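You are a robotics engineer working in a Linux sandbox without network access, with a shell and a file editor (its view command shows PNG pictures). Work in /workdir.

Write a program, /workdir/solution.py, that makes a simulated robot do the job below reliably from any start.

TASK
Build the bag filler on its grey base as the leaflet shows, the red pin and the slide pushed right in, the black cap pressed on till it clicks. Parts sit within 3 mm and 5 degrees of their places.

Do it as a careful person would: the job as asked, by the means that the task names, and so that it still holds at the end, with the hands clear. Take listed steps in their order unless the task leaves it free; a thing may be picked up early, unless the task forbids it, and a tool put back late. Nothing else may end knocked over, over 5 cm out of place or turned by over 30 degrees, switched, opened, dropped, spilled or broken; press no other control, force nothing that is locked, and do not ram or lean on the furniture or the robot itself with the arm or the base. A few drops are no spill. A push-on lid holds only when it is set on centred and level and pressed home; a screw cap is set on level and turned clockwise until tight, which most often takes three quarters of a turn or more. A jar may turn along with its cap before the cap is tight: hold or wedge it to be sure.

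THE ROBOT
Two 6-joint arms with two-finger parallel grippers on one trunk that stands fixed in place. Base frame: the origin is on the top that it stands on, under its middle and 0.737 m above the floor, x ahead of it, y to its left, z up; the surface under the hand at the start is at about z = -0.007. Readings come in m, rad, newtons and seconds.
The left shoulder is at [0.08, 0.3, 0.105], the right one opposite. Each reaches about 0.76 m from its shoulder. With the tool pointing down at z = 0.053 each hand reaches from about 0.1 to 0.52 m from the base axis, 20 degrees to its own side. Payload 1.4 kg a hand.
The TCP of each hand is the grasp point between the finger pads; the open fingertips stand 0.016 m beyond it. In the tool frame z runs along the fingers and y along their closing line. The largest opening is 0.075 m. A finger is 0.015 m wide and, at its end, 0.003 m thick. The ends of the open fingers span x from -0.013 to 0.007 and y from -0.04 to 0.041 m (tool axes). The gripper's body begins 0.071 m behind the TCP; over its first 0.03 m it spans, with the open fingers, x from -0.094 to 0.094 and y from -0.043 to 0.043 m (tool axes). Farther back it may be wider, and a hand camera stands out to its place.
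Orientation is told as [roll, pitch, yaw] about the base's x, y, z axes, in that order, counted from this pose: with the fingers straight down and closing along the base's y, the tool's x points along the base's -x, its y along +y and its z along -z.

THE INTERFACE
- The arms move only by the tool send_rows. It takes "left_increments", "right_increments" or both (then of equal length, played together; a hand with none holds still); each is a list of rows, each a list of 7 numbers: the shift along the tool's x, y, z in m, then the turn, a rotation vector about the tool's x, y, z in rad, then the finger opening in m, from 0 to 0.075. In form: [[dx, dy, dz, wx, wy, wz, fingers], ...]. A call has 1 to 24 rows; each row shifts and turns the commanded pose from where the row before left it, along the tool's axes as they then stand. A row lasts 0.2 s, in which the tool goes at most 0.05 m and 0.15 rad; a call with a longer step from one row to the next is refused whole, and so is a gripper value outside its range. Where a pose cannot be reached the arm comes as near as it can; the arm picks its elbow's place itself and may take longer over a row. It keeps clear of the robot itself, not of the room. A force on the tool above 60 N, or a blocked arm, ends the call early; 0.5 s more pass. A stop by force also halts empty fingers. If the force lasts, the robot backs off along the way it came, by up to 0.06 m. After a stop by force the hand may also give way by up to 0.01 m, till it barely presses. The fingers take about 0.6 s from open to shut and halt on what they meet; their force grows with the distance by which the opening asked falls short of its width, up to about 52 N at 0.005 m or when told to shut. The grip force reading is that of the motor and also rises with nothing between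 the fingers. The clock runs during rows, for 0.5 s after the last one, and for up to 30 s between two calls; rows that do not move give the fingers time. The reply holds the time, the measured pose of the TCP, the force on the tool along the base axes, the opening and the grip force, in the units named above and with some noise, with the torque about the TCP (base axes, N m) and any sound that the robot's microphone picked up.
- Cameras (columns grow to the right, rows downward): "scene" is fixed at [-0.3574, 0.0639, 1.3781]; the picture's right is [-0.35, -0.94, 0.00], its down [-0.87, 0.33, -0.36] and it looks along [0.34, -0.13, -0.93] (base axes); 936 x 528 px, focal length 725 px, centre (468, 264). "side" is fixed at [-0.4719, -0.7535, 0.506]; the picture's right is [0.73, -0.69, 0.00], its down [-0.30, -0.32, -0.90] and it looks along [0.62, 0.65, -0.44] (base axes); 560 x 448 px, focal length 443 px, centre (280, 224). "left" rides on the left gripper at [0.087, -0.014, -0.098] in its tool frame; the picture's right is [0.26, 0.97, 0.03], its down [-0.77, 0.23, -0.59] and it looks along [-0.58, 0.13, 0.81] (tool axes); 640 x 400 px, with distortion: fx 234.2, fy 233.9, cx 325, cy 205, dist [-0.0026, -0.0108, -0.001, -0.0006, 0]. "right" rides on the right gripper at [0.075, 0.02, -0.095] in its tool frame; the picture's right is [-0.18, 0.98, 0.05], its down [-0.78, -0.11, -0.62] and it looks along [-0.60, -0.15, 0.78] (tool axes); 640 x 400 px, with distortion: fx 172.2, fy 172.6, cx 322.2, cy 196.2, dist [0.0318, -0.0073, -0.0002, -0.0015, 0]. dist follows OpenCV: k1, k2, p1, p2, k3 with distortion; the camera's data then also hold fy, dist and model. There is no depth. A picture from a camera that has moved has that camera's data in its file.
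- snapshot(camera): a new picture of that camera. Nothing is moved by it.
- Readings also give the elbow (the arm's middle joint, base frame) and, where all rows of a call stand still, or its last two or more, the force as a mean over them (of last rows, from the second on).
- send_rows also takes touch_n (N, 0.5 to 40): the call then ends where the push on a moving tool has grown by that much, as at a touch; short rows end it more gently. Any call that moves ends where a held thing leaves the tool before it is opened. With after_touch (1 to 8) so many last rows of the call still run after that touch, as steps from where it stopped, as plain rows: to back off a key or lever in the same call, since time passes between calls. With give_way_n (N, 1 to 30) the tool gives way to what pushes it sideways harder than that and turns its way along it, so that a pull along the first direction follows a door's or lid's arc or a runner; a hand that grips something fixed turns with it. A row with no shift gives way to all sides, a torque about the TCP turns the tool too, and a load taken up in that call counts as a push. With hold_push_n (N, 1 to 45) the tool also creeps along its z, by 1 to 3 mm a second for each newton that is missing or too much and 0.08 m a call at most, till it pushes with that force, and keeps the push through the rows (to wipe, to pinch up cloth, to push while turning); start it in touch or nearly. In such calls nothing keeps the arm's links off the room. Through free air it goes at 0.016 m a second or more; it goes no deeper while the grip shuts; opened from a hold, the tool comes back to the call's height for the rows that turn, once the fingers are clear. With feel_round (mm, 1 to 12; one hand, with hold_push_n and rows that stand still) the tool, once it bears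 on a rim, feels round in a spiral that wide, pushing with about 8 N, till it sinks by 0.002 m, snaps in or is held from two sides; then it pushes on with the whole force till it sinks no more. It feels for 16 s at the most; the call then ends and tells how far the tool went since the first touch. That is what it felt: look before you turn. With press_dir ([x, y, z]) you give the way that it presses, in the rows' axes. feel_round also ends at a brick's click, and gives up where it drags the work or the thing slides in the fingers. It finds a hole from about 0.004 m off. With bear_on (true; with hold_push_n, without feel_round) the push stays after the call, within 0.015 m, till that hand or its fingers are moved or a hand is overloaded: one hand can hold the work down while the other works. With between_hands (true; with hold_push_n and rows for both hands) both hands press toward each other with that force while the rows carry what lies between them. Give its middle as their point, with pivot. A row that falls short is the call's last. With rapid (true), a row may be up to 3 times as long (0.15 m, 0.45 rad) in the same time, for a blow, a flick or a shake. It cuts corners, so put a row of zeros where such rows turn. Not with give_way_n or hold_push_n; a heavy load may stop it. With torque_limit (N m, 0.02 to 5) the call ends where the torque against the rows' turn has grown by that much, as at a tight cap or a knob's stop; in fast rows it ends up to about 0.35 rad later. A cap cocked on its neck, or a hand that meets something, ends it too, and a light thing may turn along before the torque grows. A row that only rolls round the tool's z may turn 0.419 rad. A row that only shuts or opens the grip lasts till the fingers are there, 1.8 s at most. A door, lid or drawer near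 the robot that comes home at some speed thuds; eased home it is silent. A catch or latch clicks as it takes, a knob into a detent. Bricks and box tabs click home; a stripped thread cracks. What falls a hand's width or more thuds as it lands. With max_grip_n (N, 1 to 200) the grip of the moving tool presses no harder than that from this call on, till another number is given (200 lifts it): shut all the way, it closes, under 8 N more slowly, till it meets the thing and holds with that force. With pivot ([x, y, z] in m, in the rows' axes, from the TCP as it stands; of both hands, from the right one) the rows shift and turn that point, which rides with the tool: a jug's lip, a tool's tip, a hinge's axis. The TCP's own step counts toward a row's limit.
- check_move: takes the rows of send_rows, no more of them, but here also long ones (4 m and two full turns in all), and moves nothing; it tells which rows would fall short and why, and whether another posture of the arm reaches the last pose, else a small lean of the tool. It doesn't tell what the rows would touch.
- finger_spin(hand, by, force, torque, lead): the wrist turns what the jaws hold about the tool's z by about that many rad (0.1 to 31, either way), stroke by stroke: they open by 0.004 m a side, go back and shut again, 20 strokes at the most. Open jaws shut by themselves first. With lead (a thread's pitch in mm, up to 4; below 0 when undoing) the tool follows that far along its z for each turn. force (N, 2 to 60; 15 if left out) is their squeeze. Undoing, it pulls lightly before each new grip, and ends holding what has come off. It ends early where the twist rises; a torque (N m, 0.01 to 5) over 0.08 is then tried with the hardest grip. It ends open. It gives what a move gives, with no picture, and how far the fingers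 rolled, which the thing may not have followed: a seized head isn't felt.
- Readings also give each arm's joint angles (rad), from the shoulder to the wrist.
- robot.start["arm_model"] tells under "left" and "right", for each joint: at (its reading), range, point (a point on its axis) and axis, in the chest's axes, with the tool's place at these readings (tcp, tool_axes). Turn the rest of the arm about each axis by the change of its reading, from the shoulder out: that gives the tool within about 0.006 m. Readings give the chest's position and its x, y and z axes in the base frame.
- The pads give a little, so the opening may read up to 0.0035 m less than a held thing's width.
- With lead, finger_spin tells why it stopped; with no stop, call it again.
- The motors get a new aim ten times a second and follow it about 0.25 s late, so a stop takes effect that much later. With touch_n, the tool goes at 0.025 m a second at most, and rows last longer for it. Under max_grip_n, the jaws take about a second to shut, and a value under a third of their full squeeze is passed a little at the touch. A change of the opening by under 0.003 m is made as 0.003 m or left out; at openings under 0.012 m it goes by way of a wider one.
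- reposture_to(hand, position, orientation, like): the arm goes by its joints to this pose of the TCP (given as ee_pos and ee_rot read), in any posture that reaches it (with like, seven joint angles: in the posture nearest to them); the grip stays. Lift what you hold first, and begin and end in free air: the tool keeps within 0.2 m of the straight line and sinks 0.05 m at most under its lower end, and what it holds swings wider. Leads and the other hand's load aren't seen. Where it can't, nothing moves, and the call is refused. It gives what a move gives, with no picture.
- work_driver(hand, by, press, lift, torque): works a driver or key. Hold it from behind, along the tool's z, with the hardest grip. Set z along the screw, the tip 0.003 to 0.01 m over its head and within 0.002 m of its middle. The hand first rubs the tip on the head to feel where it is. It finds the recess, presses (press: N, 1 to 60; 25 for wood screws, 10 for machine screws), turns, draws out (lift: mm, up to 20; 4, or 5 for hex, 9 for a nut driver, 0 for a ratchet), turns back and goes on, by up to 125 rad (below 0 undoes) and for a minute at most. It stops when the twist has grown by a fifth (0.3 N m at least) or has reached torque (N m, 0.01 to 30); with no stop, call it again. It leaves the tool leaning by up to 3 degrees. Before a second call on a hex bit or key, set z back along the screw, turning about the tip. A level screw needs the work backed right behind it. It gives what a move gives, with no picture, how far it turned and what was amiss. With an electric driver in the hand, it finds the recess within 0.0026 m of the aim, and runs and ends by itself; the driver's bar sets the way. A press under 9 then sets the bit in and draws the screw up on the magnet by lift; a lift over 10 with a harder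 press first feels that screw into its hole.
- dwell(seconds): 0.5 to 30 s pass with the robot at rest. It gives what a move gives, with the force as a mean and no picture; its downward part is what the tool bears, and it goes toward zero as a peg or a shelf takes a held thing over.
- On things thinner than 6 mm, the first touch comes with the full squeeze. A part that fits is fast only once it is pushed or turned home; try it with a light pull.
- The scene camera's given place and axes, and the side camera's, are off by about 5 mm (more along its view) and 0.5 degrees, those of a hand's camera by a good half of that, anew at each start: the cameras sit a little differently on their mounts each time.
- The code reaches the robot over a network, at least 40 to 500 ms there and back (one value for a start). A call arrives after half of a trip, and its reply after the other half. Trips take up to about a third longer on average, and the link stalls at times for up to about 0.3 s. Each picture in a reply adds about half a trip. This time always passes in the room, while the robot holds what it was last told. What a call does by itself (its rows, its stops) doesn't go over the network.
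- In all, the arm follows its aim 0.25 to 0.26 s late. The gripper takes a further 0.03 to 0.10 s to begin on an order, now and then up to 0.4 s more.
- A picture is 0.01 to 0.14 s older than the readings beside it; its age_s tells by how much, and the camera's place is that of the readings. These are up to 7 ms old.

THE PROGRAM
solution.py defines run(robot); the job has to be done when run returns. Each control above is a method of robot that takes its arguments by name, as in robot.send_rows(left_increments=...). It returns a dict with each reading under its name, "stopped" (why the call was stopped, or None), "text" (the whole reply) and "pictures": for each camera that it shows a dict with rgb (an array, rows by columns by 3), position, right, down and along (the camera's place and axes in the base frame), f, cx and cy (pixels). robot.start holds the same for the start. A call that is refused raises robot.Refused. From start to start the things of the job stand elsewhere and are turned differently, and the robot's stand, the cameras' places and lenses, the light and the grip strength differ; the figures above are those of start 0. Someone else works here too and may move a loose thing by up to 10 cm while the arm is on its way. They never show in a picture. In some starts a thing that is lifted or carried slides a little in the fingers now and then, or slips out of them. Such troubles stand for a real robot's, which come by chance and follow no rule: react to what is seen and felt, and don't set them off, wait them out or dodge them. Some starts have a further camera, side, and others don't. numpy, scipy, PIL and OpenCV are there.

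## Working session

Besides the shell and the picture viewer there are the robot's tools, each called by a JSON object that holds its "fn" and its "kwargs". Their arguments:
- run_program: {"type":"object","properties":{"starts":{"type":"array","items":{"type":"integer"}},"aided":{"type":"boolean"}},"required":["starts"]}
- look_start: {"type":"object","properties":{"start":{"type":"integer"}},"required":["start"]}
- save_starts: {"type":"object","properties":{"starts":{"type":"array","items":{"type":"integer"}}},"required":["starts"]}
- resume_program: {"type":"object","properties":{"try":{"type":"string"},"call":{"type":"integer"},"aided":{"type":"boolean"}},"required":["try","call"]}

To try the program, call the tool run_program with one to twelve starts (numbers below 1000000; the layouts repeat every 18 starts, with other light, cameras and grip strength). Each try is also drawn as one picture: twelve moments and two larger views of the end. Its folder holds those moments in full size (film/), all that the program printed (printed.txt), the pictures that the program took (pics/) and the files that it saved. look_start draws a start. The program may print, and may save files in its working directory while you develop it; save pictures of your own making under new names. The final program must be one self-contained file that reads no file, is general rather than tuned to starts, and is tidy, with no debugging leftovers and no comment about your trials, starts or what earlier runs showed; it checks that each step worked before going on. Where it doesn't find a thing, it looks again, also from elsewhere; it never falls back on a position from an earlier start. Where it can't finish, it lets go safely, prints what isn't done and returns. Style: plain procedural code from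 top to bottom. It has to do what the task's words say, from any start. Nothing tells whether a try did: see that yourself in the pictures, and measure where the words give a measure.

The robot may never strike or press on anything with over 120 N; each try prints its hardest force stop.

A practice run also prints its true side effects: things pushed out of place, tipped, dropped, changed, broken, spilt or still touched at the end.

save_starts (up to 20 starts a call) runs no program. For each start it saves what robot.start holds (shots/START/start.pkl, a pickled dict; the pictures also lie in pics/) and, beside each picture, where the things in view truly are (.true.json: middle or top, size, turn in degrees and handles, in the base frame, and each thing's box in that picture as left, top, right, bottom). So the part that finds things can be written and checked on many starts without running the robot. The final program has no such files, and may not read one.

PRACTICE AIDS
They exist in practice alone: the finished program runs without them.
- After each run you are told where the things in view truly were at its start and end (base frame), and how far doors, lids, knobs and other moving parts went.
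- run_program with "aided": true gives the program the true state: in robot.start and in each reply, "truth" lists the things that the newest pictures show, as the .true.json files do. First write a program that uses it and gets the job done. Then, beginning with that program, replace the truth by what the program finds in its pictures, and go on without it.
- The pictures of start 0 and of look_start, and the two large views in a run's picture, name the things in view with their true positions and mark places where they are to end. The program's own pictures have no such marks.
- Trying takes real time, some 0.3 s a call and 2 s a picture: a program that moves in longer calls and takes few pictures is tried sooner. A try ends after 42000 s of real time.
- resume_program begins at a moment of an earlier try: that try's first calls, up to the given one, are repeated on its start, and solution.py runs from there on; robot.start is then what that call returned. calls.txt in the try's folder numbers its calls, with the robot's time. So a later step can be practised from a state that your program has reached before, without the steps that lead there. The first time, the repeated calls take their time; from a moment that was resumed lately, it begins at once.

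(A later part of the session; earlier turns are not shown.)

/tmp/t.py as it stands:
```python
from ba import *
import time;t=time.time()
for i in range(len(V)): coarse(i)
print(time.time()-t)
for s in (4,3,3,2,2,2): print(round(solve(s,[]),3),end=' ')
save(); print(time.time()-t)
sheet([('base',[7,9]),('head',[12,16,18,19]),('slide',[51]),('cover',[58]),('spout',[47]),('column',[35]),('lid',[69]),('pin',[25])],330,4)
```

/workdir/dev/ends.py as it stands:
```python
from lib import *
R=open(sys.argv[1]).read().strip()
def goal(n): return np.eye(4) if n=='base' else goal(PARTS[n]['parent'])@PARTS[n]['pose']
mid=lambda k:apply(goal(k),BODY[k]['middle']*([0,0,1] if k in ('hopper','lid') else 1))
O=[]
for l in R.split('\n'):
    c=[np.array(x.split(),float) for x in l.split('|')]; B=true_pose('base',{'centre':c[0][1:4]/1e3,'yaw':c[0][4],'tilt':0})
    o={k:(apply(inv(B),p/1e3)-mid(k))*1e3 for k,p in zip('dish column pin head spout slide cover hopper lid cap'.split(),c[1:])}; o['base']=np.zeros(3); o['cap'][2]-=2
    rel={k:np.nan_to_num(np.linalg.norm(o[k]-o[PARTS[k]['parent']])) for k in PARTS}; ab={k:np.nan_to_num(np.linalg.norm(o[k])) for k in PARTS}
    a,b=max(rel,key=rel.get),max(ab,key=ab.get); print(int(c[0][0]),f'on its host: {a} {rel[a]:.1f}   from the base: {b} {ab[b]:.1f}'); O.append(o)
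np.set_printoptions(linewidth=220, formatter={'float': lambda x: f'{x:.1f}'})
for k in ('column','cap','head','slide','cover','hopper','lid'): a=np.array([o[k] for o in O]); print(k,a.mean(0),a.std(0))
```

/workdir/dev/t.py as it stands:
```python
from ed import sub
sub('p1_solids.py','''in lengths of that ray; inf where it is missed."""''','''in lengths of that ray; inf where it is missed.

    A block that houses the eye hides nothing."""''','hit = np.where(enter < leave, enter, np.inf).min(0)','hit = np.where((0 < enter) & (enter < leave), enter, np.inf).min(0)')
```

{"fn": "run_program", "kwargs": {"starts": [489,490,491,492,493,494,495,496,497]}}

```text
start 489: the program ran to its end; ended at 1274 s after 642 calls; force stops 0; side effects: none; picture: runs/075_start489/film.png
truly, at the start (base frame, m): filler base middle [0.336, 0.051, 0.026], turned -99.0 degrees; spill dish middle [0.475, 0.08, 0.006], turned 85.0 degrees; filler column middle [0.385, 0.192, 0.08], turned -10.0 degrees; red locking pin middle [0.343, 0.396, 0.02], turned -99.0 degrees; filler head middle [0.404, 0.304, 0.036], turned -107.0 degrees; bag spout middle [0.215, -0.066, 0.023], turned -173.0 degrees; portion slide middle [0.31, -0.226, 0.017], turned 154.0 degrees; slide cover middle [0.109, 0.057, 0.007], turned -90.0 degrees; cracker hopper middle [0.543, -0.255, 0.038], turned 113.0 degrees; hopper lid middle [0.452, -0.117, 0.01], turned -101.0 degrees; column cap middle [0.261, 0.393, 0.003], turned -97.0 degrees; filler parts board middle [0.43, 0.312, 0.011], turned -99.0 degrees; insulating bar middle [0.288, -0.4, 0.002], turned 5.0 degrees; black arm grip middle [0.443, -0.461, 0.004], turned -127.0 degrees; jaw cover middle [0.192, -0.468, 0.001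], turned -21.0 degrees; brass terminal nut middle [0.243, -0.569, 0.002], turned -61.0 degrees
truly, at the end (base frame, m): filler base middle [0.336, 0.051, 0.026], turned -99.0 degrees; spill dish middle [0.292, 0.037, 0.018], turned -99.0 degrees; filler column middle [0.38, 0.099, 0.092], turned 81.0 degrees; red locking pin middle [0.374, 0.101, 0.029], turned -100.0 degrees; filler head middle [0.344, 0.058, 0.125], turned -99.0 degrees; bag spout middle [0.291, 0.039, 0.093], turned -122.0 degrees; portion slide middle [0.373, 0.023, 0.145], turned -99.0 degrees; slide cover middle [0.368, 0.025, 0.157], turned -99.0 degrees; cracker hopper middle [0.368, 0.025, 0.194], turned 147.0 degrees; hopper lid middle [0.368, 0.025, 0.243], turned -80.0 degrees; column cap middle [0.379, 0.099, 0.175], turned -151.0 degrees
the slide has slipped out of the fingers
the slide has slipped out of the fingers
the bag filler is built

start 490: the program ran to its end; ended at 1182 s after 575 calls; force stops 0; side effects: none; picture: runs/075_start490/film.png
truly, at the start (base frame, m): filler base middle [0.343, 0.332, 0.023], turned -95.0 degrees; spill dish middle [0.158, 0.262, 0.003], turned -97.0 degrees; filler column middle [0.338, 0.743, 0.077], turned -55.0 degrees; red locking pin middle [0.286, 0.655, 0.017], turned -91.0 degrees; filler head middle [0.427, 0.531, 0.033], turned 44.0 degrees; bag spout middle [0.176, 0.396, 0.02], turned -47.0 degrees; portion slide middle [0.309, 0.11, 0.014], turned 142.0 degrees; slide cover middle [0.488, 0.355, 0.004], turned 81.0 degrees; cracker hopper middle [0.488, 0.011, 0.035], turned -134.0 degrees; hopper lid middle [0.454, 0.126, 0.007], turned 113.0 degrees; column cap middle [0.083, 0.604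, 0.0], turned -71.0 degrees; brass terminal nut middle [0.335, -0.242, -0.001], turned -136.0 degrees; heating element middle [0.426, -0.397, 0.015], turned -74.0 degrees; element board middle [0.426, -0.397, 0.005], turned -74.0 degrees; jaw cover middle [0.365, -0.172, -0.002], turned -8.0 degrees; brass terminal nut middle [0.241, -0.298, -0.001], turned -81.0 degrees
truly, at the end (base frame, m): filler base middle [0.343, 0.332, 0.023], turned -95.0 degrees; spill dish middle [0.299, 0.315, 0.015], turned -94.0 degrees; filler column middle [0.382, 0.383, 0.089], turned -95.0 degrees; red locking pin middle [0.376, 0.385, 0.026], turned -99.0 degrees; filler head middle [0.351, 0.339, 0.122], turned -95.0 degrees; bag spout middle [0.299, 0.315, 0.09], turned -127.0 degrees; portion slide middle [0.382, 0.307, 0.142], turned -95.0 degrees; slide cover middle [0.375, 0.308, 0.154], turned 85.0 degrees; cracker hopper middle [0.375, 0.308, 0.191], turned -92.0 degrees; hopper lid middle [0.375, 0.308, 0.24], turned 139.0 degrees; column cap middle [0.382, 0.382, 0.172], turned -166.0 degrees
the head has slipped out of the fingers
the cover has slipped out of the fingers
the bag filler is built

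start 491: the program ran to its end; ended at 1007 s after 474 calls; force stops 0; side effects: none; picture: runs/075_start491/film.png
truly, at the start (base frame, m): filler base middle [0.258, -0.026, 0.024], turned 82.0 degrees; spill dish middle [0.408, -0.134, 0.004], turned -85.0 degrees; filler column middle [0.564, 0.217, 0.078], turned 73.0 degrees; red locking pin middle [0.282, 0.289, 0.018], turned -96.0 degrees; filler head middle [0.365, 0.205, 0.034], turned -105.0 degrees; bag spout middle [0.056, -0.105, 0.021], turned 149.0 degrees; portion slide middle [0.216, -0.406, 0.015], turned -178.0 degrees; slide cover middle [0.214, -0.194, 0.005], turned 38.0 degrees; cracker hopper middle [0.429, -0.407, 0.036], turned -154.0 degrees; hopper lid middle [0.385, -0.265, 0.008], turned 29.0 degrees; column cap middle [0.115, 0.15, 0.001], turned -169.0 degrees; filler parts board middle [0.373, 0.21, 0.009], turned -96.0 degrees; insulating bar middle [0.25, -0.508, 0.0], turned -7.0 degrees; black arm grip middle [0.47, -0.55, 0.002], turned -101.0 degrees; filler leaflet middle [0.611, -0.075, 0.126], turned -96.0 degrees; jaw cover middle [0.213, -0.553, -0.001], turned -9.0 degrees
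truly, at the end (base frame, m): filler base middle [0.258, -0.026, 0.024], turned 82.0 degrees; spill dish middle [0.302, -0.011, 0.016], turned -98.0 degrees; filler column middle [0.216, -0.075, 0.09], turned 82.0 degrees; red locking pin middle [0.221, -0.076, 0.027], turned 79.0 degrees; filler head middle [0.25, -0.033, 0.122], turned 82.0 degrees; bag spout middle [0.302, -0.011, 0.091], turned -114.0 degrees; portion slide middle [0.22, 0.002, 0.143], turned 82.0 degrees; slide cover middle [0.226, 0.0, 0.155], turned 82.0 degrees; cracker hopper middle [0.226, 0.0, 0.192], turned -74.0 degrees; hopper lid middle [0.226, 0.001, 0.241], turned 96.0 degrees; column cap middle [0.216, -0.074, 0.173], turned -176.0 degrees
the bag filler is built

start 492: the program ran to its end; ended at 1074 s after 527 calls; force stops 0; side effects: none; picture: runs/075_start492/film.png
truly, at the start (base frame, m): filler base middle [0.329, 0.116, 0.026], turned -88.0 degrees; spill dish middle [0.206, -0.021, 0.006], turned -177.0 degrees; filler column middle [0.376, 0.248, 0.08], turned 67.0 degrees; red locking pin middle [0.26, 0.443, 0.02], turned -88.0 degrees; filler head middle [0.497, 0.568, 0.024], turned 156.0 degrees; bag spout middle [0.161, 0.247, 0.023], turned 12.0 degrees; portion slide middle [0.372, -0.158, 0.017], turned -14.0 degrees; slide cover middle [0.46, 0.143, 0.007], turned 94.0 degrees; cracker hopper middle [0.479, -0.223, 0.038], turned -15.0 degrees; hopper lid middle [0.441, -0.035, 0.01], turned -89.0 degrees; column cap middle [0.262, 0.277, 0.011], turned 136.0 degrees; insulating bar middle [0.311, -0.329, 0.002], turned -18.0 degrees; filler parts board middle [0.361, 0.375, 0.011], turned -88.0 degrees; jaw cover middle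 [0.303, -0.41, 0.001], turned -2.0 degrees; black arm grip middle [0.488, -0.456, 0.004], turned -81.0 degrees; brass terminal nut middle [0.252, -0.521, 0.002], turned -124.0 degrees
truly, at the end (base frame, m): filler base middle [0.329, 0.116, 0.026], turned -88.0 degrees; spill dish middle [0.289, 0.095, 0.018], turned 92.0 degrees; filler column middle [0.362, 0.172, 0.092], turned 92.0 degrees; red locking pin middle [0.357, 0.173, 0.03], turned -91.0 degrees; filler head middle [0.336, 0.124, 0.125], turned -88.0 degrees; bag spout middle [0.288, 0.095, 0.093], turned 43.0 degrees; portion slide middle [0.37, 0.096, 0.145], turned -88.0 degrees; slide cover middle [0.364, 0.096, 0.157], turned -88.0 degrees; cracker hopper middle [0.364, 0.097, 0.194], turned 47.0 degrees; hopper lid middle [0.365, 0.096, 0.243], turned -117.0 degrees; column cap middle [0.362, 0.171, 0.175], turned 107.0 degrees
the bag filler is built

start 493: the program ran to its end; ended at 1191 s after 557 calls; force stops 0; side effects: none; picture: runs/075_start493/film.png
truly, at the start (base frame, m): filler base middle [0.29, 0.255, 0.029], turned -93.0 degrees; spill dish middle [0.453, 0.231, 0.009], turned -81.0 degrees; filler column middle [0.415, 0.33, 0.083], turned 42.0 degrees; red locking pin middle [0.19, 0.657, 0.023], turned -101.0 degrees; filler head middle [0.365, 0.606, 0.038], turned -8.0 degrees; bag spout middle [0.161, 0.183, 0.026], turned 15.0 degrees; portion slide middle [0.183, -0.08, 0.02], turned -148.0 degrees; slide cover middle [0.12, 0.059, 0.01], turned -25.0 degrees; cracker hopper middle [0.347, -0.118, 0.041], turned -96.0 degrees; hopper lid middle [0.338, 0.086, 0.013], turned -31.0 degrees; column cap middle [0.155, 0.494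, 0.014], turned -1.0 degrees; black arm grip middle [0.448, -0.224, 0.007], turned -63.0 degrees; brass terminal nut middle [0.295, -0.327, 0.005], turned -96.0 degrees; jaw cover middle [0.262, -0.267, 0.004], turned -6.0 degrees; insulating bar middle [0.275, -0.207, 0.005], turned -14.0 degrees; heating element middle [0.353, -0.472, 0.021], turned -113.0 degrees
truly, at the end (base frame, m): filler base middle [0.29, 0.255, 0.029], turned -93.0 degrees; spill dish middle [0.248, 0.237, 0.021], turned -94.0 degrees; filler column middle [0.328, 0.307, 0.095], turned 87.0 degrees; red locking pin middle [0.323, 0.308, 0.032], turned -94.0 degrees; filler head middle [0.298, 0.263, 0.128], turned -93.0 degrees; bag spout middle [0.247, 0.236, 0.096], turned 28.0 degrees; portion slide middle [0.331, 0.231, 0.148], turned -93.0 degrees; slide cover middle [0.324, 0.232, 0.16], turned 87.0 degrees; cracker hopper middle [0.324, 0.232, 0.197], turned -50.0 degrees; hopper lid middle [0.324, 0.232, 0.246], turned -19.0 degrees; column cap middle [0.328, 0.307, 0.178], turned -93.0 degrees
the dish has slipped out of the fingers
the bag filler is built

start 494: the program ran to its end; ended at 1078 s after 482 calls; force stops 0; side effects: none; picture: runs/075_start494/film.png
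truly, at the start (base frame, m): filler base middle [0.274, -0.122, 0.02], turned -107.0 degrees; spill dish middle [0.423, -0.228, 0.0], turned -105.0 degrees; filler column middle [0.45, -0.041, 0.074], turned 58.0 degrees; red locking pin middle [0.318, 0.24, 0.014], turned -110.0 degrees; filler head middle [0.35, 0.144, 0.03], turned -120.0 degrees; bag spout middle [0.083, -0.097, 0.017], turned 107.0 degrees; portion slide middle [0.123, -0.485, 0.011], turned -126.0 degrees; slide cover middle [0.192, -0.343, 0.001], turned -151.0 degrees; cracker hopper middle [0.336, -0.52, 0.032], turned 55.0 degrees; hopper lid middle [0.378, -0.378, 0.004], turned 156.0 degrees; column cap middle [0.149, 0.153, -0.003], turned -60.0 degrees; filler parts board middle [0.388, 0.141, 0.005], turned -110.0 degrees; filler leaflet middle [0.601, -0.193, 0.123], turned -98.0 degrees; insulating bar middle [0.208, -0.6, -0.004], turned -9.0 degrees; black arm grip middle [0.415, -0.687, -0.001], turned -53.0 degrees; jaw cover middle [0.171, -0.664, -0.004], turned 0.0 degrees
truly, at the end (base frame, m): filler base middle [0.274, -0.122, 0.02], turned -107.0 degrees; spill dish middle [0.229, -0.128, 0.012], turned -107.0 degrees; filler column middle [0.324, -0.081, 0.086], turned 73.0 degrees; red locking pin middle [0.318, -0.079, 0.024], turned -110.0 degrees; filler head middle [0.283, -0.117, 0.119], turned -107.0 degrees; bag spout middle [0.228, -0.128, 0.087], turned -15.0 degrees; portion slide middle [0.308, -0.154, 0.139], turned -107.0 degrees; slide cover middle [0.302, -0.153, 0.151], turned 73.0 degrees; cracker hopper middle [0.301, -0.153, 0.188], turned 123.0 degrees; hopper lid middle [0.302, -0.154, 0.237], turned -161.0 degrees; column cap middle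 [0.323, -0.082, 0.169], turned -77.0 degrees
the bag filler is built

start 495: the program ran to its end; ended at 1146 s after 555 calls; force stops 0; side effects: none; picture: runs/075_start495/film.png
truly, at the start (base frame, m): filler base middle [0.245, 0.31, 0.023], turned -91.0 degrees; spill dish middle [0.191, 0.123, 0.003], turned -74.0 degrees; filler column middle [0.312, 0.617, 0.085], turned -105.0 degrees; red locking pin middle [0.166, 0.627, 0.017], turned -95.0 degrees; filler head middle [0.289, 0.447, 0.033], turned 72.0 degrees; bag spout middle [0.075, 0.124, 0.02], turned 120.0 degrees; portion slide middle [0.174, 0.016, 0.014], turned -90.0 degrees; slide cover middle [0.381, 0.373, 0.004], turned -179.0 degrees; cracker hopper middle [0.405, -0.044, 0.035], turned -154.0 degrees; hopper lid middle [0.372, 0.16, 0.007], turned 68.0 degrees; column cap middle [0.068, 0.511, 0.0], turned -91.0 degrees; black arm grip middle [0.402, -0.205, 0.001], turned -91.0 degrees; filler leaflet middle [0.537, 0.387, 0.125], turned -88.0 degrees; heating element middle [0.387, -0.423, 0.015], turned -98.0 degrees; element board middle [0.387, -0.423, 0.005], turned -98.0 degrees; brass terminal nut middle [0.268, -0.265, -0.001], turned -134.0 degrees
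truly, at the end (base frame, m): filler base middle [0.259, 0.316, 0.023], turned -96.0 degrees; spill dish middle [0.215, 0.3, 0.015], turned 84.0 degrees; filler column middle [0.299, 0.367, 0.089], turned -96.0 degrees; red locking pin middle [0.293, 0.368, 0.026], turned -97.0 degrees; filler head middle [0.266, 0.324, 0.121], turned -96.0 degrees; bag spout middle [0.215, 0.3, 0.089], turned -171.0 degrees; portion slide middle [0.298, 0.291, 0.142], turned -96.0 degrees; slide cover middle [0.292, 0.291, 0.154], turned 84.0 degrees; cracker hopper middle [0.292, 0.291, 0.191], turned -113.0 degrees; hopper lid middle [0.293, 0.289, 0.24], turned 63.0 degrees; column cap middle [0.299, 0.366, 0.172], turned 158.0 degrees
the bag filler is built

start 496: the program ran to its end; ended at 1130 s after 554 calls; force stops 0; side effects: none; picture: runs/075_start496/film.png
truly, at the start (base frame, m): filler base middle [0.32, 0.288, 0.026], turned -96.0 degrees; spill dish middle [0.456, 0.297, 0.006], turned -88.0 degrees; filler column middle [0.49, 0.605, 0.088], turned 106.0 degrees; red locking pin middle [0.287, 0.628, 0.02], turned -106.0 degrees; filler head middle [0.386, 0.476, 0.036], turned 71.0 degrees; bag spout middle [0.133, 0.199, 0.023], turned 104.0 degrees; portion slide middle [0.134, 0.062, 0.017], turned 9.0 degrees; slide cover middle [0.327, 0.028, 0.007], turned 51.0 degrees; cracker hopper middle [0.43, -0.094, 0.038], turned -71.0 degrees; hopper lid middle [0.443, 0.06, 0.01], turned -174.0 degrees; column cap middle [0.136, 0.474, 0.003], turned 160.0 degrees; black arm grip middle [0.502, -0.252, 0.004], turned -65.0 degrees; brass terminal nut middle [0.265, -0.303, 0.002], turned -104.0 degrees; heating element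 middle [0.375, -0.442, 0.018], turned -99.0 degrees; jaw cover middle [0.267, -0.254, 0.001], turned -1.0 degrees; element board middle [0.375, -0.442, 0.008], turned -99.0 degrees
truly, at the end (base frame, m): filler base middle [0.32, 0.288, 0.026], turned -96.0 degrees; spill dish middle [0.275, 0.272, 0.018], turned -96.0 degrees; filler column middle [0.36, 0.339, 0.092], turned 84.0 degrees; red locking pin middle [0.355, 0.34, 0.029], turned -97.0 degrees; filler head middle [0.327, 0.296, 0.124], turned -96.0 degrees; bag spout middle [0.276, 0.272, 0.093], turned 24.0 degrees; portion slide middle [0.358, 0.262, 0.145], turned -96.0 degrees; slide cover middle [0.353, 0.264, 0.157], turned 84.0 degrees; cracker hopper middle [0.353, 0.264, 0.194], turned -31.0 degrees; hopper lid middle [0.353, 0.263, 0.243], turned -151.0 degrees; column cap middle [0.36, 0.338, 0.175], turned 64.0 degrees
the bag filler is built

start 497: the program ran to its end; ended at 1388 s after 561 calls; force stops 0; side effects: none; picture: runs/075_start497/film.png
truly, at the start (base frame, m): filler base middle [0.291, -0.073, 0.022], turned 86.0 degrees; spill dish middle [0.445, -0.011, 0.002], turned -96.0 degrees; filler column middle [0.098, 0.151, 0.01], turned -20.0 degrees; red locking pin middle [0.236, 0.289, 0.016], turned -91.0 degrees; filler head middle [0.468, 0.422, 0.021], turned -106.0 degrees; bag spout middle [0.433, -0.311, 0.019], turned -109.0 degrees; portion slide middle [0.258, -0.374, 0.013], turned -98.0 degrees; slide cover middle [0.155, -0.203, 0.003], turned -107.0 degrees; cracker hopper middle [0.575, -0.302, 0.034], turned -92.0 degrees; hopper lid middle [0.44, -0.194, 0.006], turned -75.0 degrees; column cap middle [0.023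, 0.148, -0.001], turned 171.0 degrees; filler parts board middle [0.334, 0.218, 0.007], turned -91.0 degrees; insulating bar middle [0.329, -0.51, -0.002], turned 2.0 degrees; black arm grip middle [0.539, -0.552, 0.001], turned -126.0 degrees; jaw cover middle [0.351, -0.592, -0.003], turned 13.0 degrees; filler leaflet middle [0.615, 0.023, 0.125], turned -90.0 degrees
truly, at the end (base frame, m): filler base middle [0.291, -0.073, 0.022], turned 86.0 degrees; spill dish middle [0.334, -0.056, 0.014], turned -94.0 degrees; filler column middle [0.252, -0.124, 0.088], turned -94.0 degrees; red locking pin middle [0.257, -0.126, 0.026], turned -83.0 degrees; filler head middle [0.283, -0.08, 0.121], turned 86.0 degrees; bag spout middle [0.334, -0.055, 0.089], turned -97.0 degrees; portion slide middle [0.251, -0.047, 0.141], turned 86.0 degrees; slide cover middle [0.258, -0.049, 0.153], turned 86.0 degrees; cracker hopper middle [0.259, -0.049, 0.19], turned -42.0 degrees; hopper lid middle [0.259, -0.048, 0.239], turned -35.0 degrees; column cap middle [0.252, -0.123, 0.171], turned 88.0 degrees
the bag filler is built
```

```bash
cd /workdir/dev; export OMP_NUM_THREADS=1 OPENBLAS_NUM_THREADS=1; cat >> ends20.txt <<'E'
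489 336 51 26 -99|292 37 18|380 99 92|374 101 29|344 58 125|291 39 93|373 23 145|368 25 157|368 25 194|368 25 243|379 99 175
490 343 332 23 -95|299 315 15|382 383 89|376 385 26|351 339 122|299 315 90|382 307 142|375 308 154|375 308 191|375 308 240|382 382 172
491 258 -26 24 82|302 -11 16|216 -75 90|221 -76 27|250 -33 122|302 -11 91|220 2 143|226 0 155|226 0 192|226 1 241|216 -74 173
492 329 116 26 -88|289 95 18|362 172 92|357 173 30|336 124 125|288 95 93|370 96 145|364 96 157|364 97 194|365 96 243|362 171 175
493 290 255 29 -93|248 237 21|328 307 95|323 308 32|298 263 128|247 236 96|331 231 148|324 232 160|324 232 197|324 232 246|328 307 178
494 274 -122 20 -107|229 -128 12|324 -81 86|318 -79 24|283 -117 119|228 -128 87|308 -154 139|302 -153 151|301 -153 188|302 -154 237|323 -82 169
495 259 316 23 -96|215 300 15|299 367 89|293 368 26|266 324 121|215 300 89|298 291 142|292 291 154|292 291 191|293 289 240|299 366 172
496 320 288 26 -96|275 272 18|360 339 92|355 340 29|327 296 124|276 272 93|358 262 145|353 264 157|353 264 194|353 263 243|360 338 175
497 291 -73 22 86|334 -56 14|252 -124 88|257 -126 26|283 -80 121|334 -55 89|251 -47 141|258 -49 153|259 -49 190|259 -48 239|252 -123 171
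E
python3 ends.py ends20.txt | tail -16; python3 pinpics.py ends20.txt 07 497 486 490
```

```text
489 on its host: spout 2.0   from the base: slide 1.8
490 on its host: pin 2.6   from the base: pin 2.6
491 on its host: slide 1.5   from the base: slide 2.2
492 on its host: slide 1.9   from the base: slide 1.8
493 on its host: slide 1.5   from the base: slide 1.7
494 on its host: spout 2.4   from the base: lid 2.5
495 on its host: pin 2.4   from the base: lid 3.5
496 on its host: slide 1.6   from the base: slide 2.0
497 on its host: slide 1.9   from the base: slide 2.9
column [0.5 -0.0 0.4] [0.5 0.6 0.0]
cap [1.4 -0.2 0.4] [0.5 0.5 0.0]
head [0.7 0.0 0.2] [0.4 0.4 0.4]
slide [1.2 -0.2 -0.3] [0.7 0.5 0.3]
cover [0.7 0.0 -0.7] [0.5 0.5 0.3]
hopper [0.8 -0.1 0.2] [0.6 0.7 0.3]
lid [1.6 0.1 -0.5] [0.8 1.0 0.3]
497 12
486 15
490 43
```

View /workdir/v/a.png

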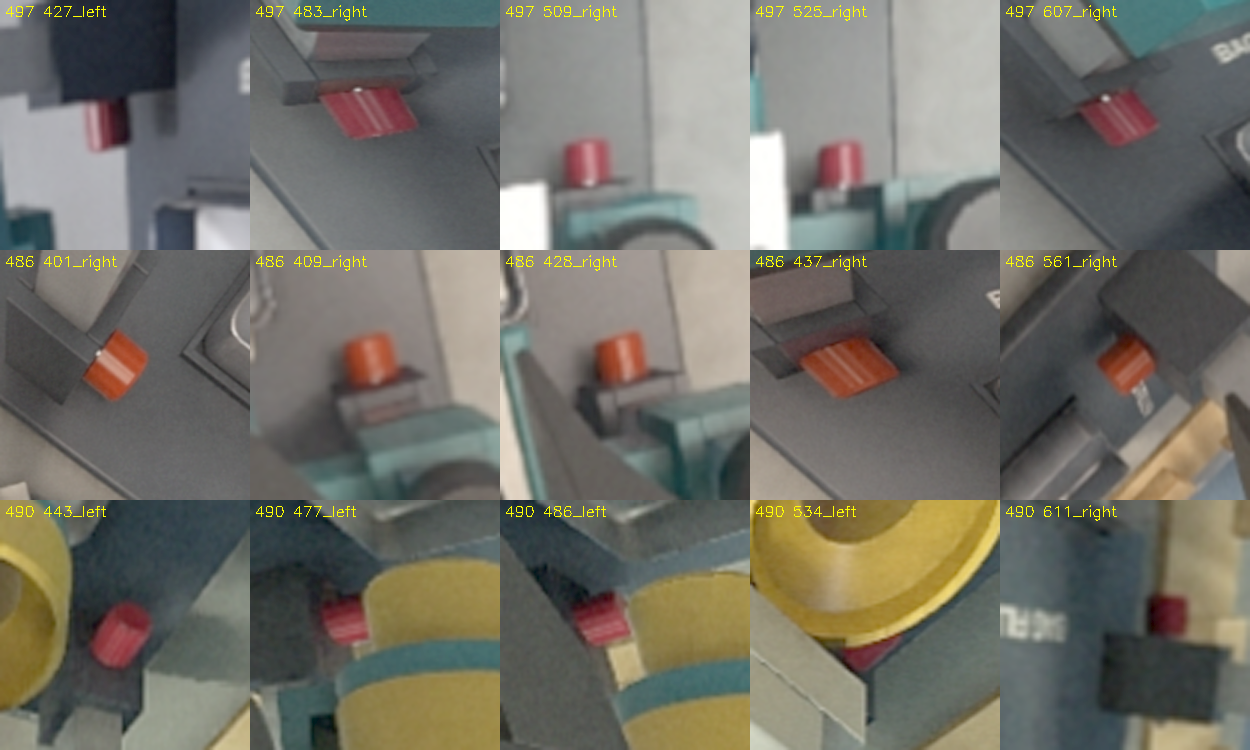

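View /workdir/runs/075_start490/film.png

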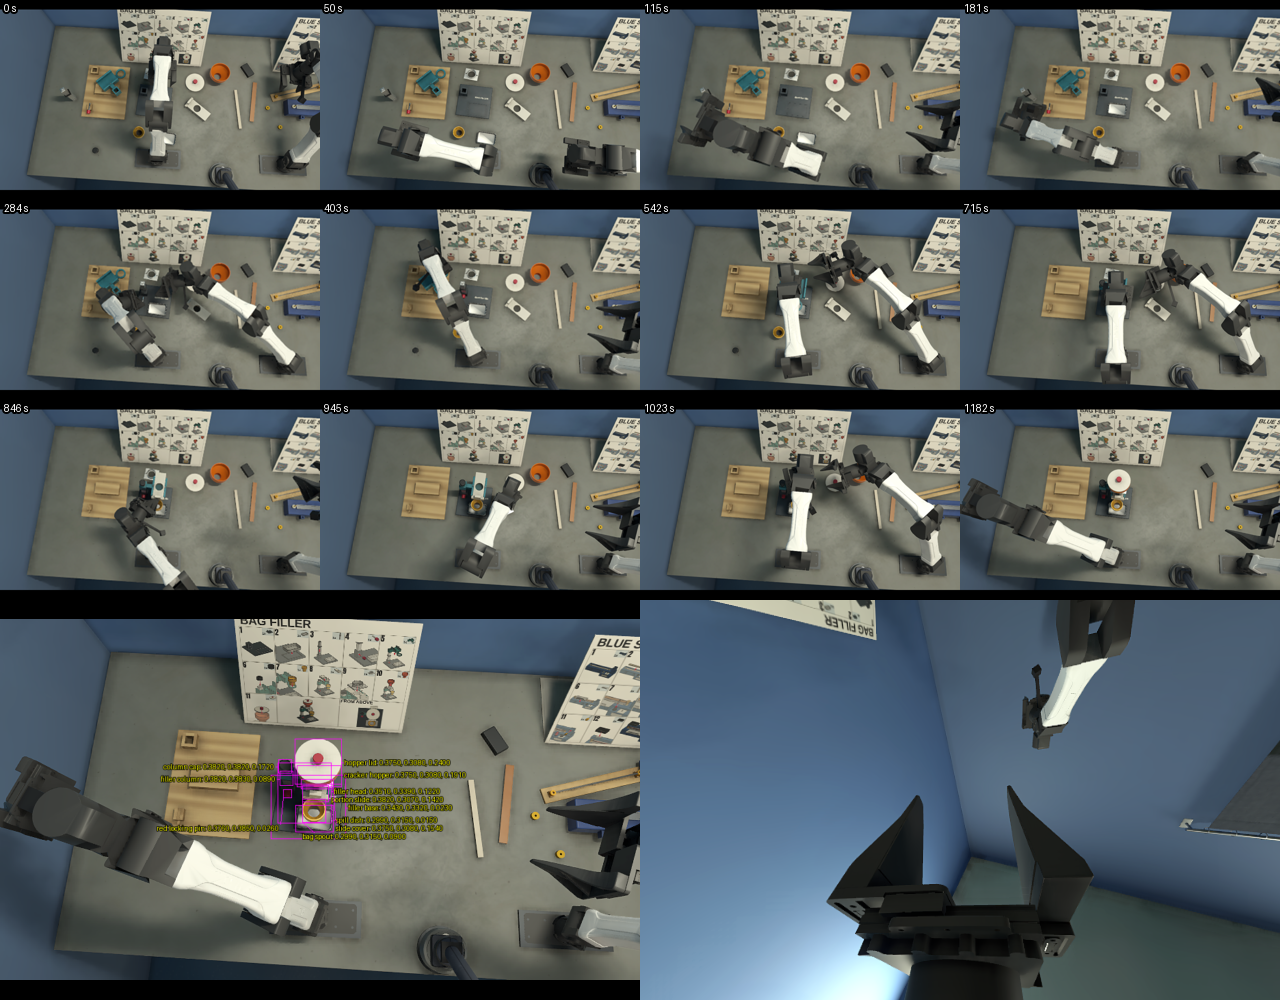

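```bash
cd /workdir/dev; export OMP_NUM_THREADS=1 OPENBLAS_NUM_THREADS=1; cat ends18.txt ends19.txt ends20.txt > /tmp/e.txt; sed "s/for k in ('column','cap'/for k in ('pin','dish','spout','column','cap'/" ends.py > t.py; cat >> t.py <<'E'
print('pin axis in base', goal('pin')[:3,2], 'pin place', mid('pin')*1e3, 'column', mid('column')*1e3)
print(np.array([o['pin'] for o in O]).T)
print(np.array([o['lid'] for o in O]).T)
E
python3 t.py /tmp/e.txt | tail -24; grep -n "'pin': " -A8 p2_parts.py | head -40; cat judge.py; ls ../runs | tail -80 | tr '\n' ' '
```

```text
497 on its host: slide 1.9   from the base: slide 2.9
pin [nan nan nan] [nan nan nan]
dish [0.1 -0.2 0.5] [0.7 0.7 0.0]
spout [-0.1 0.4 0.2] [0.7 0.7 0.5]
column [0.5 -0.1 0.4] [0.4 0.6 0.0]
cap [1.3 -0.3 0.4] [0.5 0.5 0.0]
head [0.7 0.1 0.2] [0.5 0.4 0.4]
slide [1.2 -0.2 -0.3] [0.6 0.6 0.3]
cover [0.7 0.1 -0.7] [0.5 0.6 0.3]
hopper [0.9 0.2 0.2] [0.6 0.9 0.3]
lid [1.6 0.3 -0.5] [0.8 1.2 0.3]
pin axis in base [0.0 1.0 0.0] pin place [-55.1 30.7 34.0] column [-55.0 35.0 96.0]
[[0.2 -0.2 -0.1 0.2 0.5 0.4 0.3 0.9 0.0 -0.2 0.4 -0.4 -0.5 0.6 -0.4 0.1 0.3 0.9 0.2 0.2 -0.7 -0.6 0.3 0.1 -1.1 -0.7 -0.4 -0.6 -0.8 nan -0.3 -0.7 -0.2 1.1 nan 0.2 nan 0.8 0.9 -0.1 -0.8 0.2 0.4 0.3 0.1 -0.2 -0.2 -0.6 0.4
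  -0.9 0.4 1.1 -0.2 -0.3 -0.1]
 [-1.8 -1.0 -2.0 -1.8 -1.6 -1.8 -1.1 -1.9 -2.5 -1.0 -2.4 -2.1 -1.6 -2.1 -1.7 -1.2 -0.8 -1.8 -1.8 -1.8 -2.0 -1.7 -1.1 -0.7 -1.8 -1.4 -2.1 -0.6 -1.8 nan -1.3 -1.4 -1.0 -0.9 nan -1.5 nan -1.9 -1.8 -2.0 -1.7 -1.8 -1.8 -1.1
  -0.7 -1.6 -1.0 -2.4 -1.0 -0.7 -0.5 -1.2 -2.3 -1.3 -0.5]
 [0.4 0.4 0.4 0.4 0.4 -0.6 0.4 0.4 -0.6 -0.6 -0.6 -0.6 -0.6 0.4 -0.6 -0.6 0.4 0.4 0.4 0.4 0.4 -0.6 0.4 0.4 -0.6 -0.6 -0.6 -0.6 0.4 nan -0.6 0.4 -0.6 0.4 nan 0.4 nan 0.4 0.4 0.4 0.4 0.4 -0.6 0.4 0.4 -0.6 -0.6 -0.6 -0.6
  0.4 -0.6 0.4 -0.6 -0.6 0.4]]
[[2.1 1.2 0.5 1.3 1.5 0.9 2.0 2.7 0.6 0.5 1.7 3.3 0.8 1.8 2.1 1.4 2.9 1.7 1.9 1.2 0.9 0.9 1.8 0.6 1.4 2.7 2.3 1.8 1.8 3.1 1.0 1.7 1.7 2.4 2.3 1.8 1.8 1.5 2.5 0.5 2.9 0.9 0.9 1.6 0.5 0.9 0.4 0.8 2.0 0.9 0.9 2.1 3.0 1.1
  2.4]
 [-0.5 1.8 -0.3 1.6 -0.2 1.3 -0.6 1.8 1.1 -0.3 0.1 -1.4 2.2 -2.6 0.4 1.9 -1.6 -1.1 0.4 0.6 0.2 1.3 0.4 1.2 2.3 0.1 -1.5 2.2 2.1 -0.6 1.4 0.1 -1.1 -0.1 -1.5 2.1 0.4 -0.1 -0.0 -0.3 -1.6 0.2 1.3 1.4 0.2 0.2 0.7 -1.0 0.4
  0.3 0.2 1.1 1.6 0.4 -1.3]
 [-0.6 0.4 0.4 -0.6 -0.6 -0.6 -0.6 -0.6 -0.6 -0.6 -0.6 -0.6 -0.6 -0.6 -0.6 -0.6 -0.6 -0.6 -0.6 -0.6 -0.6 -0.6 -0.6 -0.6 -0.6 -0.6 -0.6 -0.6 -0.6 -0.6 -0.6 -0.6 -0.6 -0.6 -0.6 0.4 -0.6 -0.6 0.4 0.4 -0.6 -0.6 -0.6 -0.6
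  -0.6 -0.6 -0.6 -0.6 -0.6 -0.6 -0.6 -0.6 -0.6 -0.6 -0.6]]
"""judge.py 'NNN*': last true poses of the parts against their places, in the base's frame"""
from lib import *
N={v:k for k,v in TRUE.items()}
def goal(n): return np.eye(4) if n=='base' else goal(PARTS[n]['parent'])@PARTS[n]['pose']
for d in sorted(sum([glob.glob(f'/workdir/runs/{r}') for r in sys.argv[1:]],[])):
    if not os.path.exists(d+'/log.pkl'): print(d,'no log'); continue
    L=pickle.load(open(d+'/log.pkl','rb')); last={}
    for n,name,kw,rep in L:
        if name!='snapshot' or not rep.get('truth'): continue
        ts=rep['truth']['things'] if isinstance(rep['truth'],dict) else rep['truth']; T={N[t['name']]:t for t in ts if t['name'] in N}
        if 'base' not in T: continue
        B=true_pose('base',T['base'])
        for k,t in T.items():
            if k in PARTS: last[k]=np.r_[(apply(inv(B),t['centre'])-apply(goal(k),BODY[k]['middle']))*1e3,((t['yaw']-T['base']['yaw']+90)%180-90)*(len(PARTS[k]['turns'])<4),t['tilt']*(k!='pin')]
    last={k:v-np.r_[last.get(PARTS[k]['parent'],v*0)[:3],0,0] for k,v in last.items()}
    if 'pin' in last: last['pin'][1]+=1.1
    bad=[k for k in PARTS if k not in last or np.linalg.norm(last[k][:3])>2.9 or np.abs(last[k][3:]).max()>4]
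    print(d.split('/')[-1],len(L),'calls','OK' if not bad else 'BAD',' '.join(f"{k[:3]}{np.linalg.norm(last[k][:3]):.1f}" for k in PARTS if k not in bad),*[f'{k}{last[k].round().astype(int).tolist() if k in last else None}' for k in bad[:3]])
054_start432 054_start433 054_start434 054_start435 055_start427 056_start427 057_start427 058_start427 059_start427 060_start435 061_start435 061_start436 061_start437 061_start439 061_start440 061_start441 061_start442 061_start443 062_start435 063_start443 064_start444 064_start445 064_start446 064_start447 064_start448 064_start449 064_start450 064_start451 064_start452 065_start453 065_start454 065_start455 065_start457 065_start458 065_start459 065_start460 065_start461 067_start2135 067_start2189 067_start461 068_start462 068_start463 068_start464 068_start465 068_start466 068_start467 068_start468 068_start469 068_start470 069_start471 069_start472 069_start473 069_start475 069_start476 069_start477 069_start478 069_start479 073_start109 073_start216 073_start3011 073_start3032 073_start471 074_start480 074_start481 074_start482 074_start483 074_start484 074_start485 074_start486 074_start487 074_start488 075_start489 075_start490 075_start491 075_start492 075_start493 075_start494 075_start495 075_start496 075_start497 
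```

```bash
cd /workdir/dev; cat p2_parts.py
```

```text
# ---------------------------------------------------------------- the things, in mm, each in its own frame

UP, DOWN = np.array([0.0, 0, 1]), np.array([0.0, 0, -1])
DISH_QUARTER = [np.array([(0, 0, 0), (41, 0, 0), (41, 20, 0), (37, 24, 0), (0, 24, 0),
                          (0, 0, 4), (44.6, 0, 4), (44.6, 21.5, 4), (38.5, 27.6, 4), (0, 27.6, 4)])] + [
    np.array([(x - inner * (x > 0), y - inner * (y > 0), z) for x, y in ends for inner in (0, 1) for z in (4, 19.9)])
    for ends in (((0, 27.6), (38.5, 27.6)), ((38.5, 27.6), (44.6, 21.5)), ((44.6, 21.5), (44.6, 0)))]


def dish_edges(height, inset, facing):
    """The dish's rounded outline at one height; it faces outward where no other way is given."""
    radius, edges = 9.7 - inset, []
    for quarter, (x, y) in enumerate(((1, 1), (-1, 1), (-1, -1), (1, -1))):
        edges.append(ring((35.3 * x, 18.3 * y, height), radius, 2, 2, quarter * np.pi / 2, (quarter + 1) * np.pi / 2))
    for s in (-1, 1):
        edges.append(line((35.3 * s, (inset - 28) * s, height), (-35.3 * s, (inset - 28) * s, height)))
        edges.append(line(((45 - inset) * s, 18.3 * s, height), ((45 - inset) * s, -18.3 * s, height)))
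    return [(edge, unit(edge[0] * [1, 2, 0]) if facing is None else facing) for edge in edges]


def finger(side):
    """A finger, with its inner face at y = 0."""
    blade = [(-6, 0, 16), (6.5, 0, 16), (-6, 2.5, 16), (6.5, 2.5, 16), (-45, 0, -34), (6.7, 0, -14), (6.7, 7.5, -14),
             (-29, 7.5, -14), (6.7, 0, -34), (6.7, 15, -34), (-45, 13, -34)]
    root = [(-45, 0, -34), (6.7, 0, -34), (6.7, 15, -34), (-45, 13, -34), (7, 22.5, -51), (7, 28, -62), (7, 3, -62),
            (-70, 0, -62), (-70, 26, -62), (-60, 0, -52)]
    edges = [((-5.4, 0, 16), (-45.6, 1.3, -33.6)), ((6.5, 1.6, 16), (6.7, 7.1, -14)),
             ((6.7, 7.1, -14), (7.1, 22.2, -51.2)), ((7.1, 22.2, -51.2), (1.2, 28.1, -61)),
             ((-5.4, 0, 16), (6.5, 1.6, 16))] + [((1.2, 28.1, -61), (6.5, 5.1, -63.2))] * (side < 0)
    flip = np.array([1, side, 1])
    return solid([blade * flip, root * flip, box(-91, -60, 0, 24, -66, -58) * flip], plain=True,
                 marks=[(line(a * flip, b * flip, 2.5), (20, 0, -20)) for a, b in edges])


SHEET = [(-210, -96, 0), (210, -96, 0), (210, 52, 263), (-210, 52, 263)]
BODY = {
    "base": solid([box(-84.5, 84.5, -81.5, 81.5, 0.8, 11.2)] + frame(-55, 35, 10.3, 10.3, 5.5, 12, 60)
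                  + frame(20, -42, 46, 29, 3, 12, 15.3), spacing=3,
                  marks=[(ring((-55, 35 + 15.8 * s, 34), 3.6, 1), (0, s, 0)) for s in (-1, 1)]),
    "dish": solid([slab * s for s in ((1, 1, 1), (-1, 1, 1), (1, -1, 1), (-1, -1, 1)) for slab in DISH_QUARTER],
                  plain=True, marks=dish_edges(20, 0.3, UP) + dish_edges(1.7, 1.7, None)),
    "column": solid([box(-10, 10, -10, 10, 0, 158), box(-15, 15, -15, 15, 100.6, 107.2)],
                    [(0, 0, [(0, 158), (5, 158), (5, 168), (0, 168)])],
                    marks=[(ring((0, 10 * s, 22), 3.6, 1), (0, s, 0)) for s in (-1, 1)]),
    "pin": solid(turned=[(0, 0, [(0, 0), (9, 0), (9, 15.3), (2.8, 15.3), (2.8, 50), (1, 54), (0, 54)])], spacing=1.5),
    "head": solid(frame(0, 0, 10.2, 10.2, 5.2, 22.2, 60)
                  + [box(15.4, 42.6, -9, 9, 22.2, 50), box(42.6, 108, -45, 47, 22.2, 31.8),
                     box(42.6, 50.3, -45, 47, 31.8, 52.5), box(100.3, 108, -45, 47, 31.8, 52.5),
                     box(63, 87.6, -45, -38.5, 0, 22.2), box(63, 87.6, -57, -45, 0, 7)],
                  [(75.3, -77.2, [(17.8, 0), (26, 0), (26, 7), (17.8, 7)])]
                  + [(75.3 + x, 0, [(0, 52.5), (2.3, 52.5), (2.3, 62), (0, 64)]) for x in (-28.8, 28.8)], spacing=2.5),
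    "cap": solid(turned=[(0, 0, [(0, 0), (14, 0), (14, 12), (11.6, 14), (0, 14)])], spacing=1.5),
    "spout": solid(turned=[(0, 0, [(14, 0), (16, 0), (16, 34), (27, 34), (27, 54), (24, 54), (24, 44.3), (14, 34.5)])]),
    "slide": solid([box(-24.2, 24.2, -45.6, 69, 0, 20.4), box(-29, 29, -57, -45.6, 0, 20.4),
                    box(-13.3, 13.3, -56.6, -45.6, 20.4, 42)],
                   marks=[(ring((0, 0, 20.4), 17.6), UP), (ring((0, 0, 0), 17.6), DOWN)]),
    "cover": solid([box(-36, 36, -30, 30, 0, 5.1)], [(0, 0, [(21.5, 5.1), (23.6, 5.1), (23.6, 22), (21.5, 22)])],
                   marks=[(ring((x, 0, 5.1), radius), UP) for x, radius in ((0, 18.9), (-28.7, 2.8), (28.7, 2.8))]),
    "hopper": solid(turned=[(0, 0, [(18.4, 0), (20.2, 0), (20.2, 23.5), (48, 58), (48, 84), (45.3, 84), (45.3, 59.6), (18.4, 24.2)])],
                    spacing=3),
    "lid": solid(turned=[(0, 0, [(0, 0), (42, 0), (42, 6.3), (49, 6.3), (49, 9.5), (9.5, 10), (9.9, 28), (0, 28)])],
                 spacing=2.5),
    "board": solid([box(-110, 110, -140, 140, 0, 8), box(-54, 56, -21, 39, 8, 30), box(-82, -60, -108, -78, 8, 22)]
                   + frame(-71, 103, 10.8, 10.8, 7.2, 8, 30), spacing=6),
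    "leaflet": solid([np.array([(x, y, z) for x in (-210, 210) for y, z in ((-96, 0), (52, 263), (96, 0))], float)],
                     marks=[(line(a, b, 5), (0, -9, 4)) for a, b in zip(SHEET, SHEET[1:] + SHEET[:1])], plain=True, spacing=10),
}
WEIGHT = {"column": 2.5, "head": 8.0, "slide": 1.3, "cover": 0.6, "hopper": 0.8, "dish": 0.6}
FINGER = {side: finger(side) for side in (-1, 1)}
PALM = solid([box(-96, 8, -50, 50, -92, -62), box(-77, -11, -33, 33, -200, -92)], plain=True, spacing=10)
CAMERA = solid([box(-20, 20, -20, 20, -25, 15)], plain=True, spacing=10)
ARM_LINKS = [solid([box(*sides)], plain=True, spacing=10) for sides in (
    (-40, 55, -45, 45, -110, 35), (-38, 38, -50, 50, -30, 300), (-45, 285, -44, 44, 15, 100), (-35, 118, -45, 45, -48, 98))]
ELBOW = solid([], [(0, 0, [(0, -80), (33, -80), (80, -33), (80, 33), (33, 80), (0, 80)])], plain=True, spacing=20)
STAND = [(solid(blocks, turned, plain=True, spacing=20), np.eye(4)) for blocks, turned in (
    ([], [(0, 0, [(0, -10), (54, -10), (54, 50), (42, 55), (42, 115), (0, 115)])]),
    ([np.vstack([box(-28, 18, -22, 22, 100, 101), box(-180, -128, -22, 22, 540, 541)])], []),
    ([box(-170, -55, -60, 60, 600, 715), box(-180, -128, -22, 22, 540, 600)], []),
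    *[([box(20, 100, y - 105, y + 105, -10, 22), box(20, 100, y - 42, y + 42, 22, 70)], []) for y in (-300, 300)])]
```

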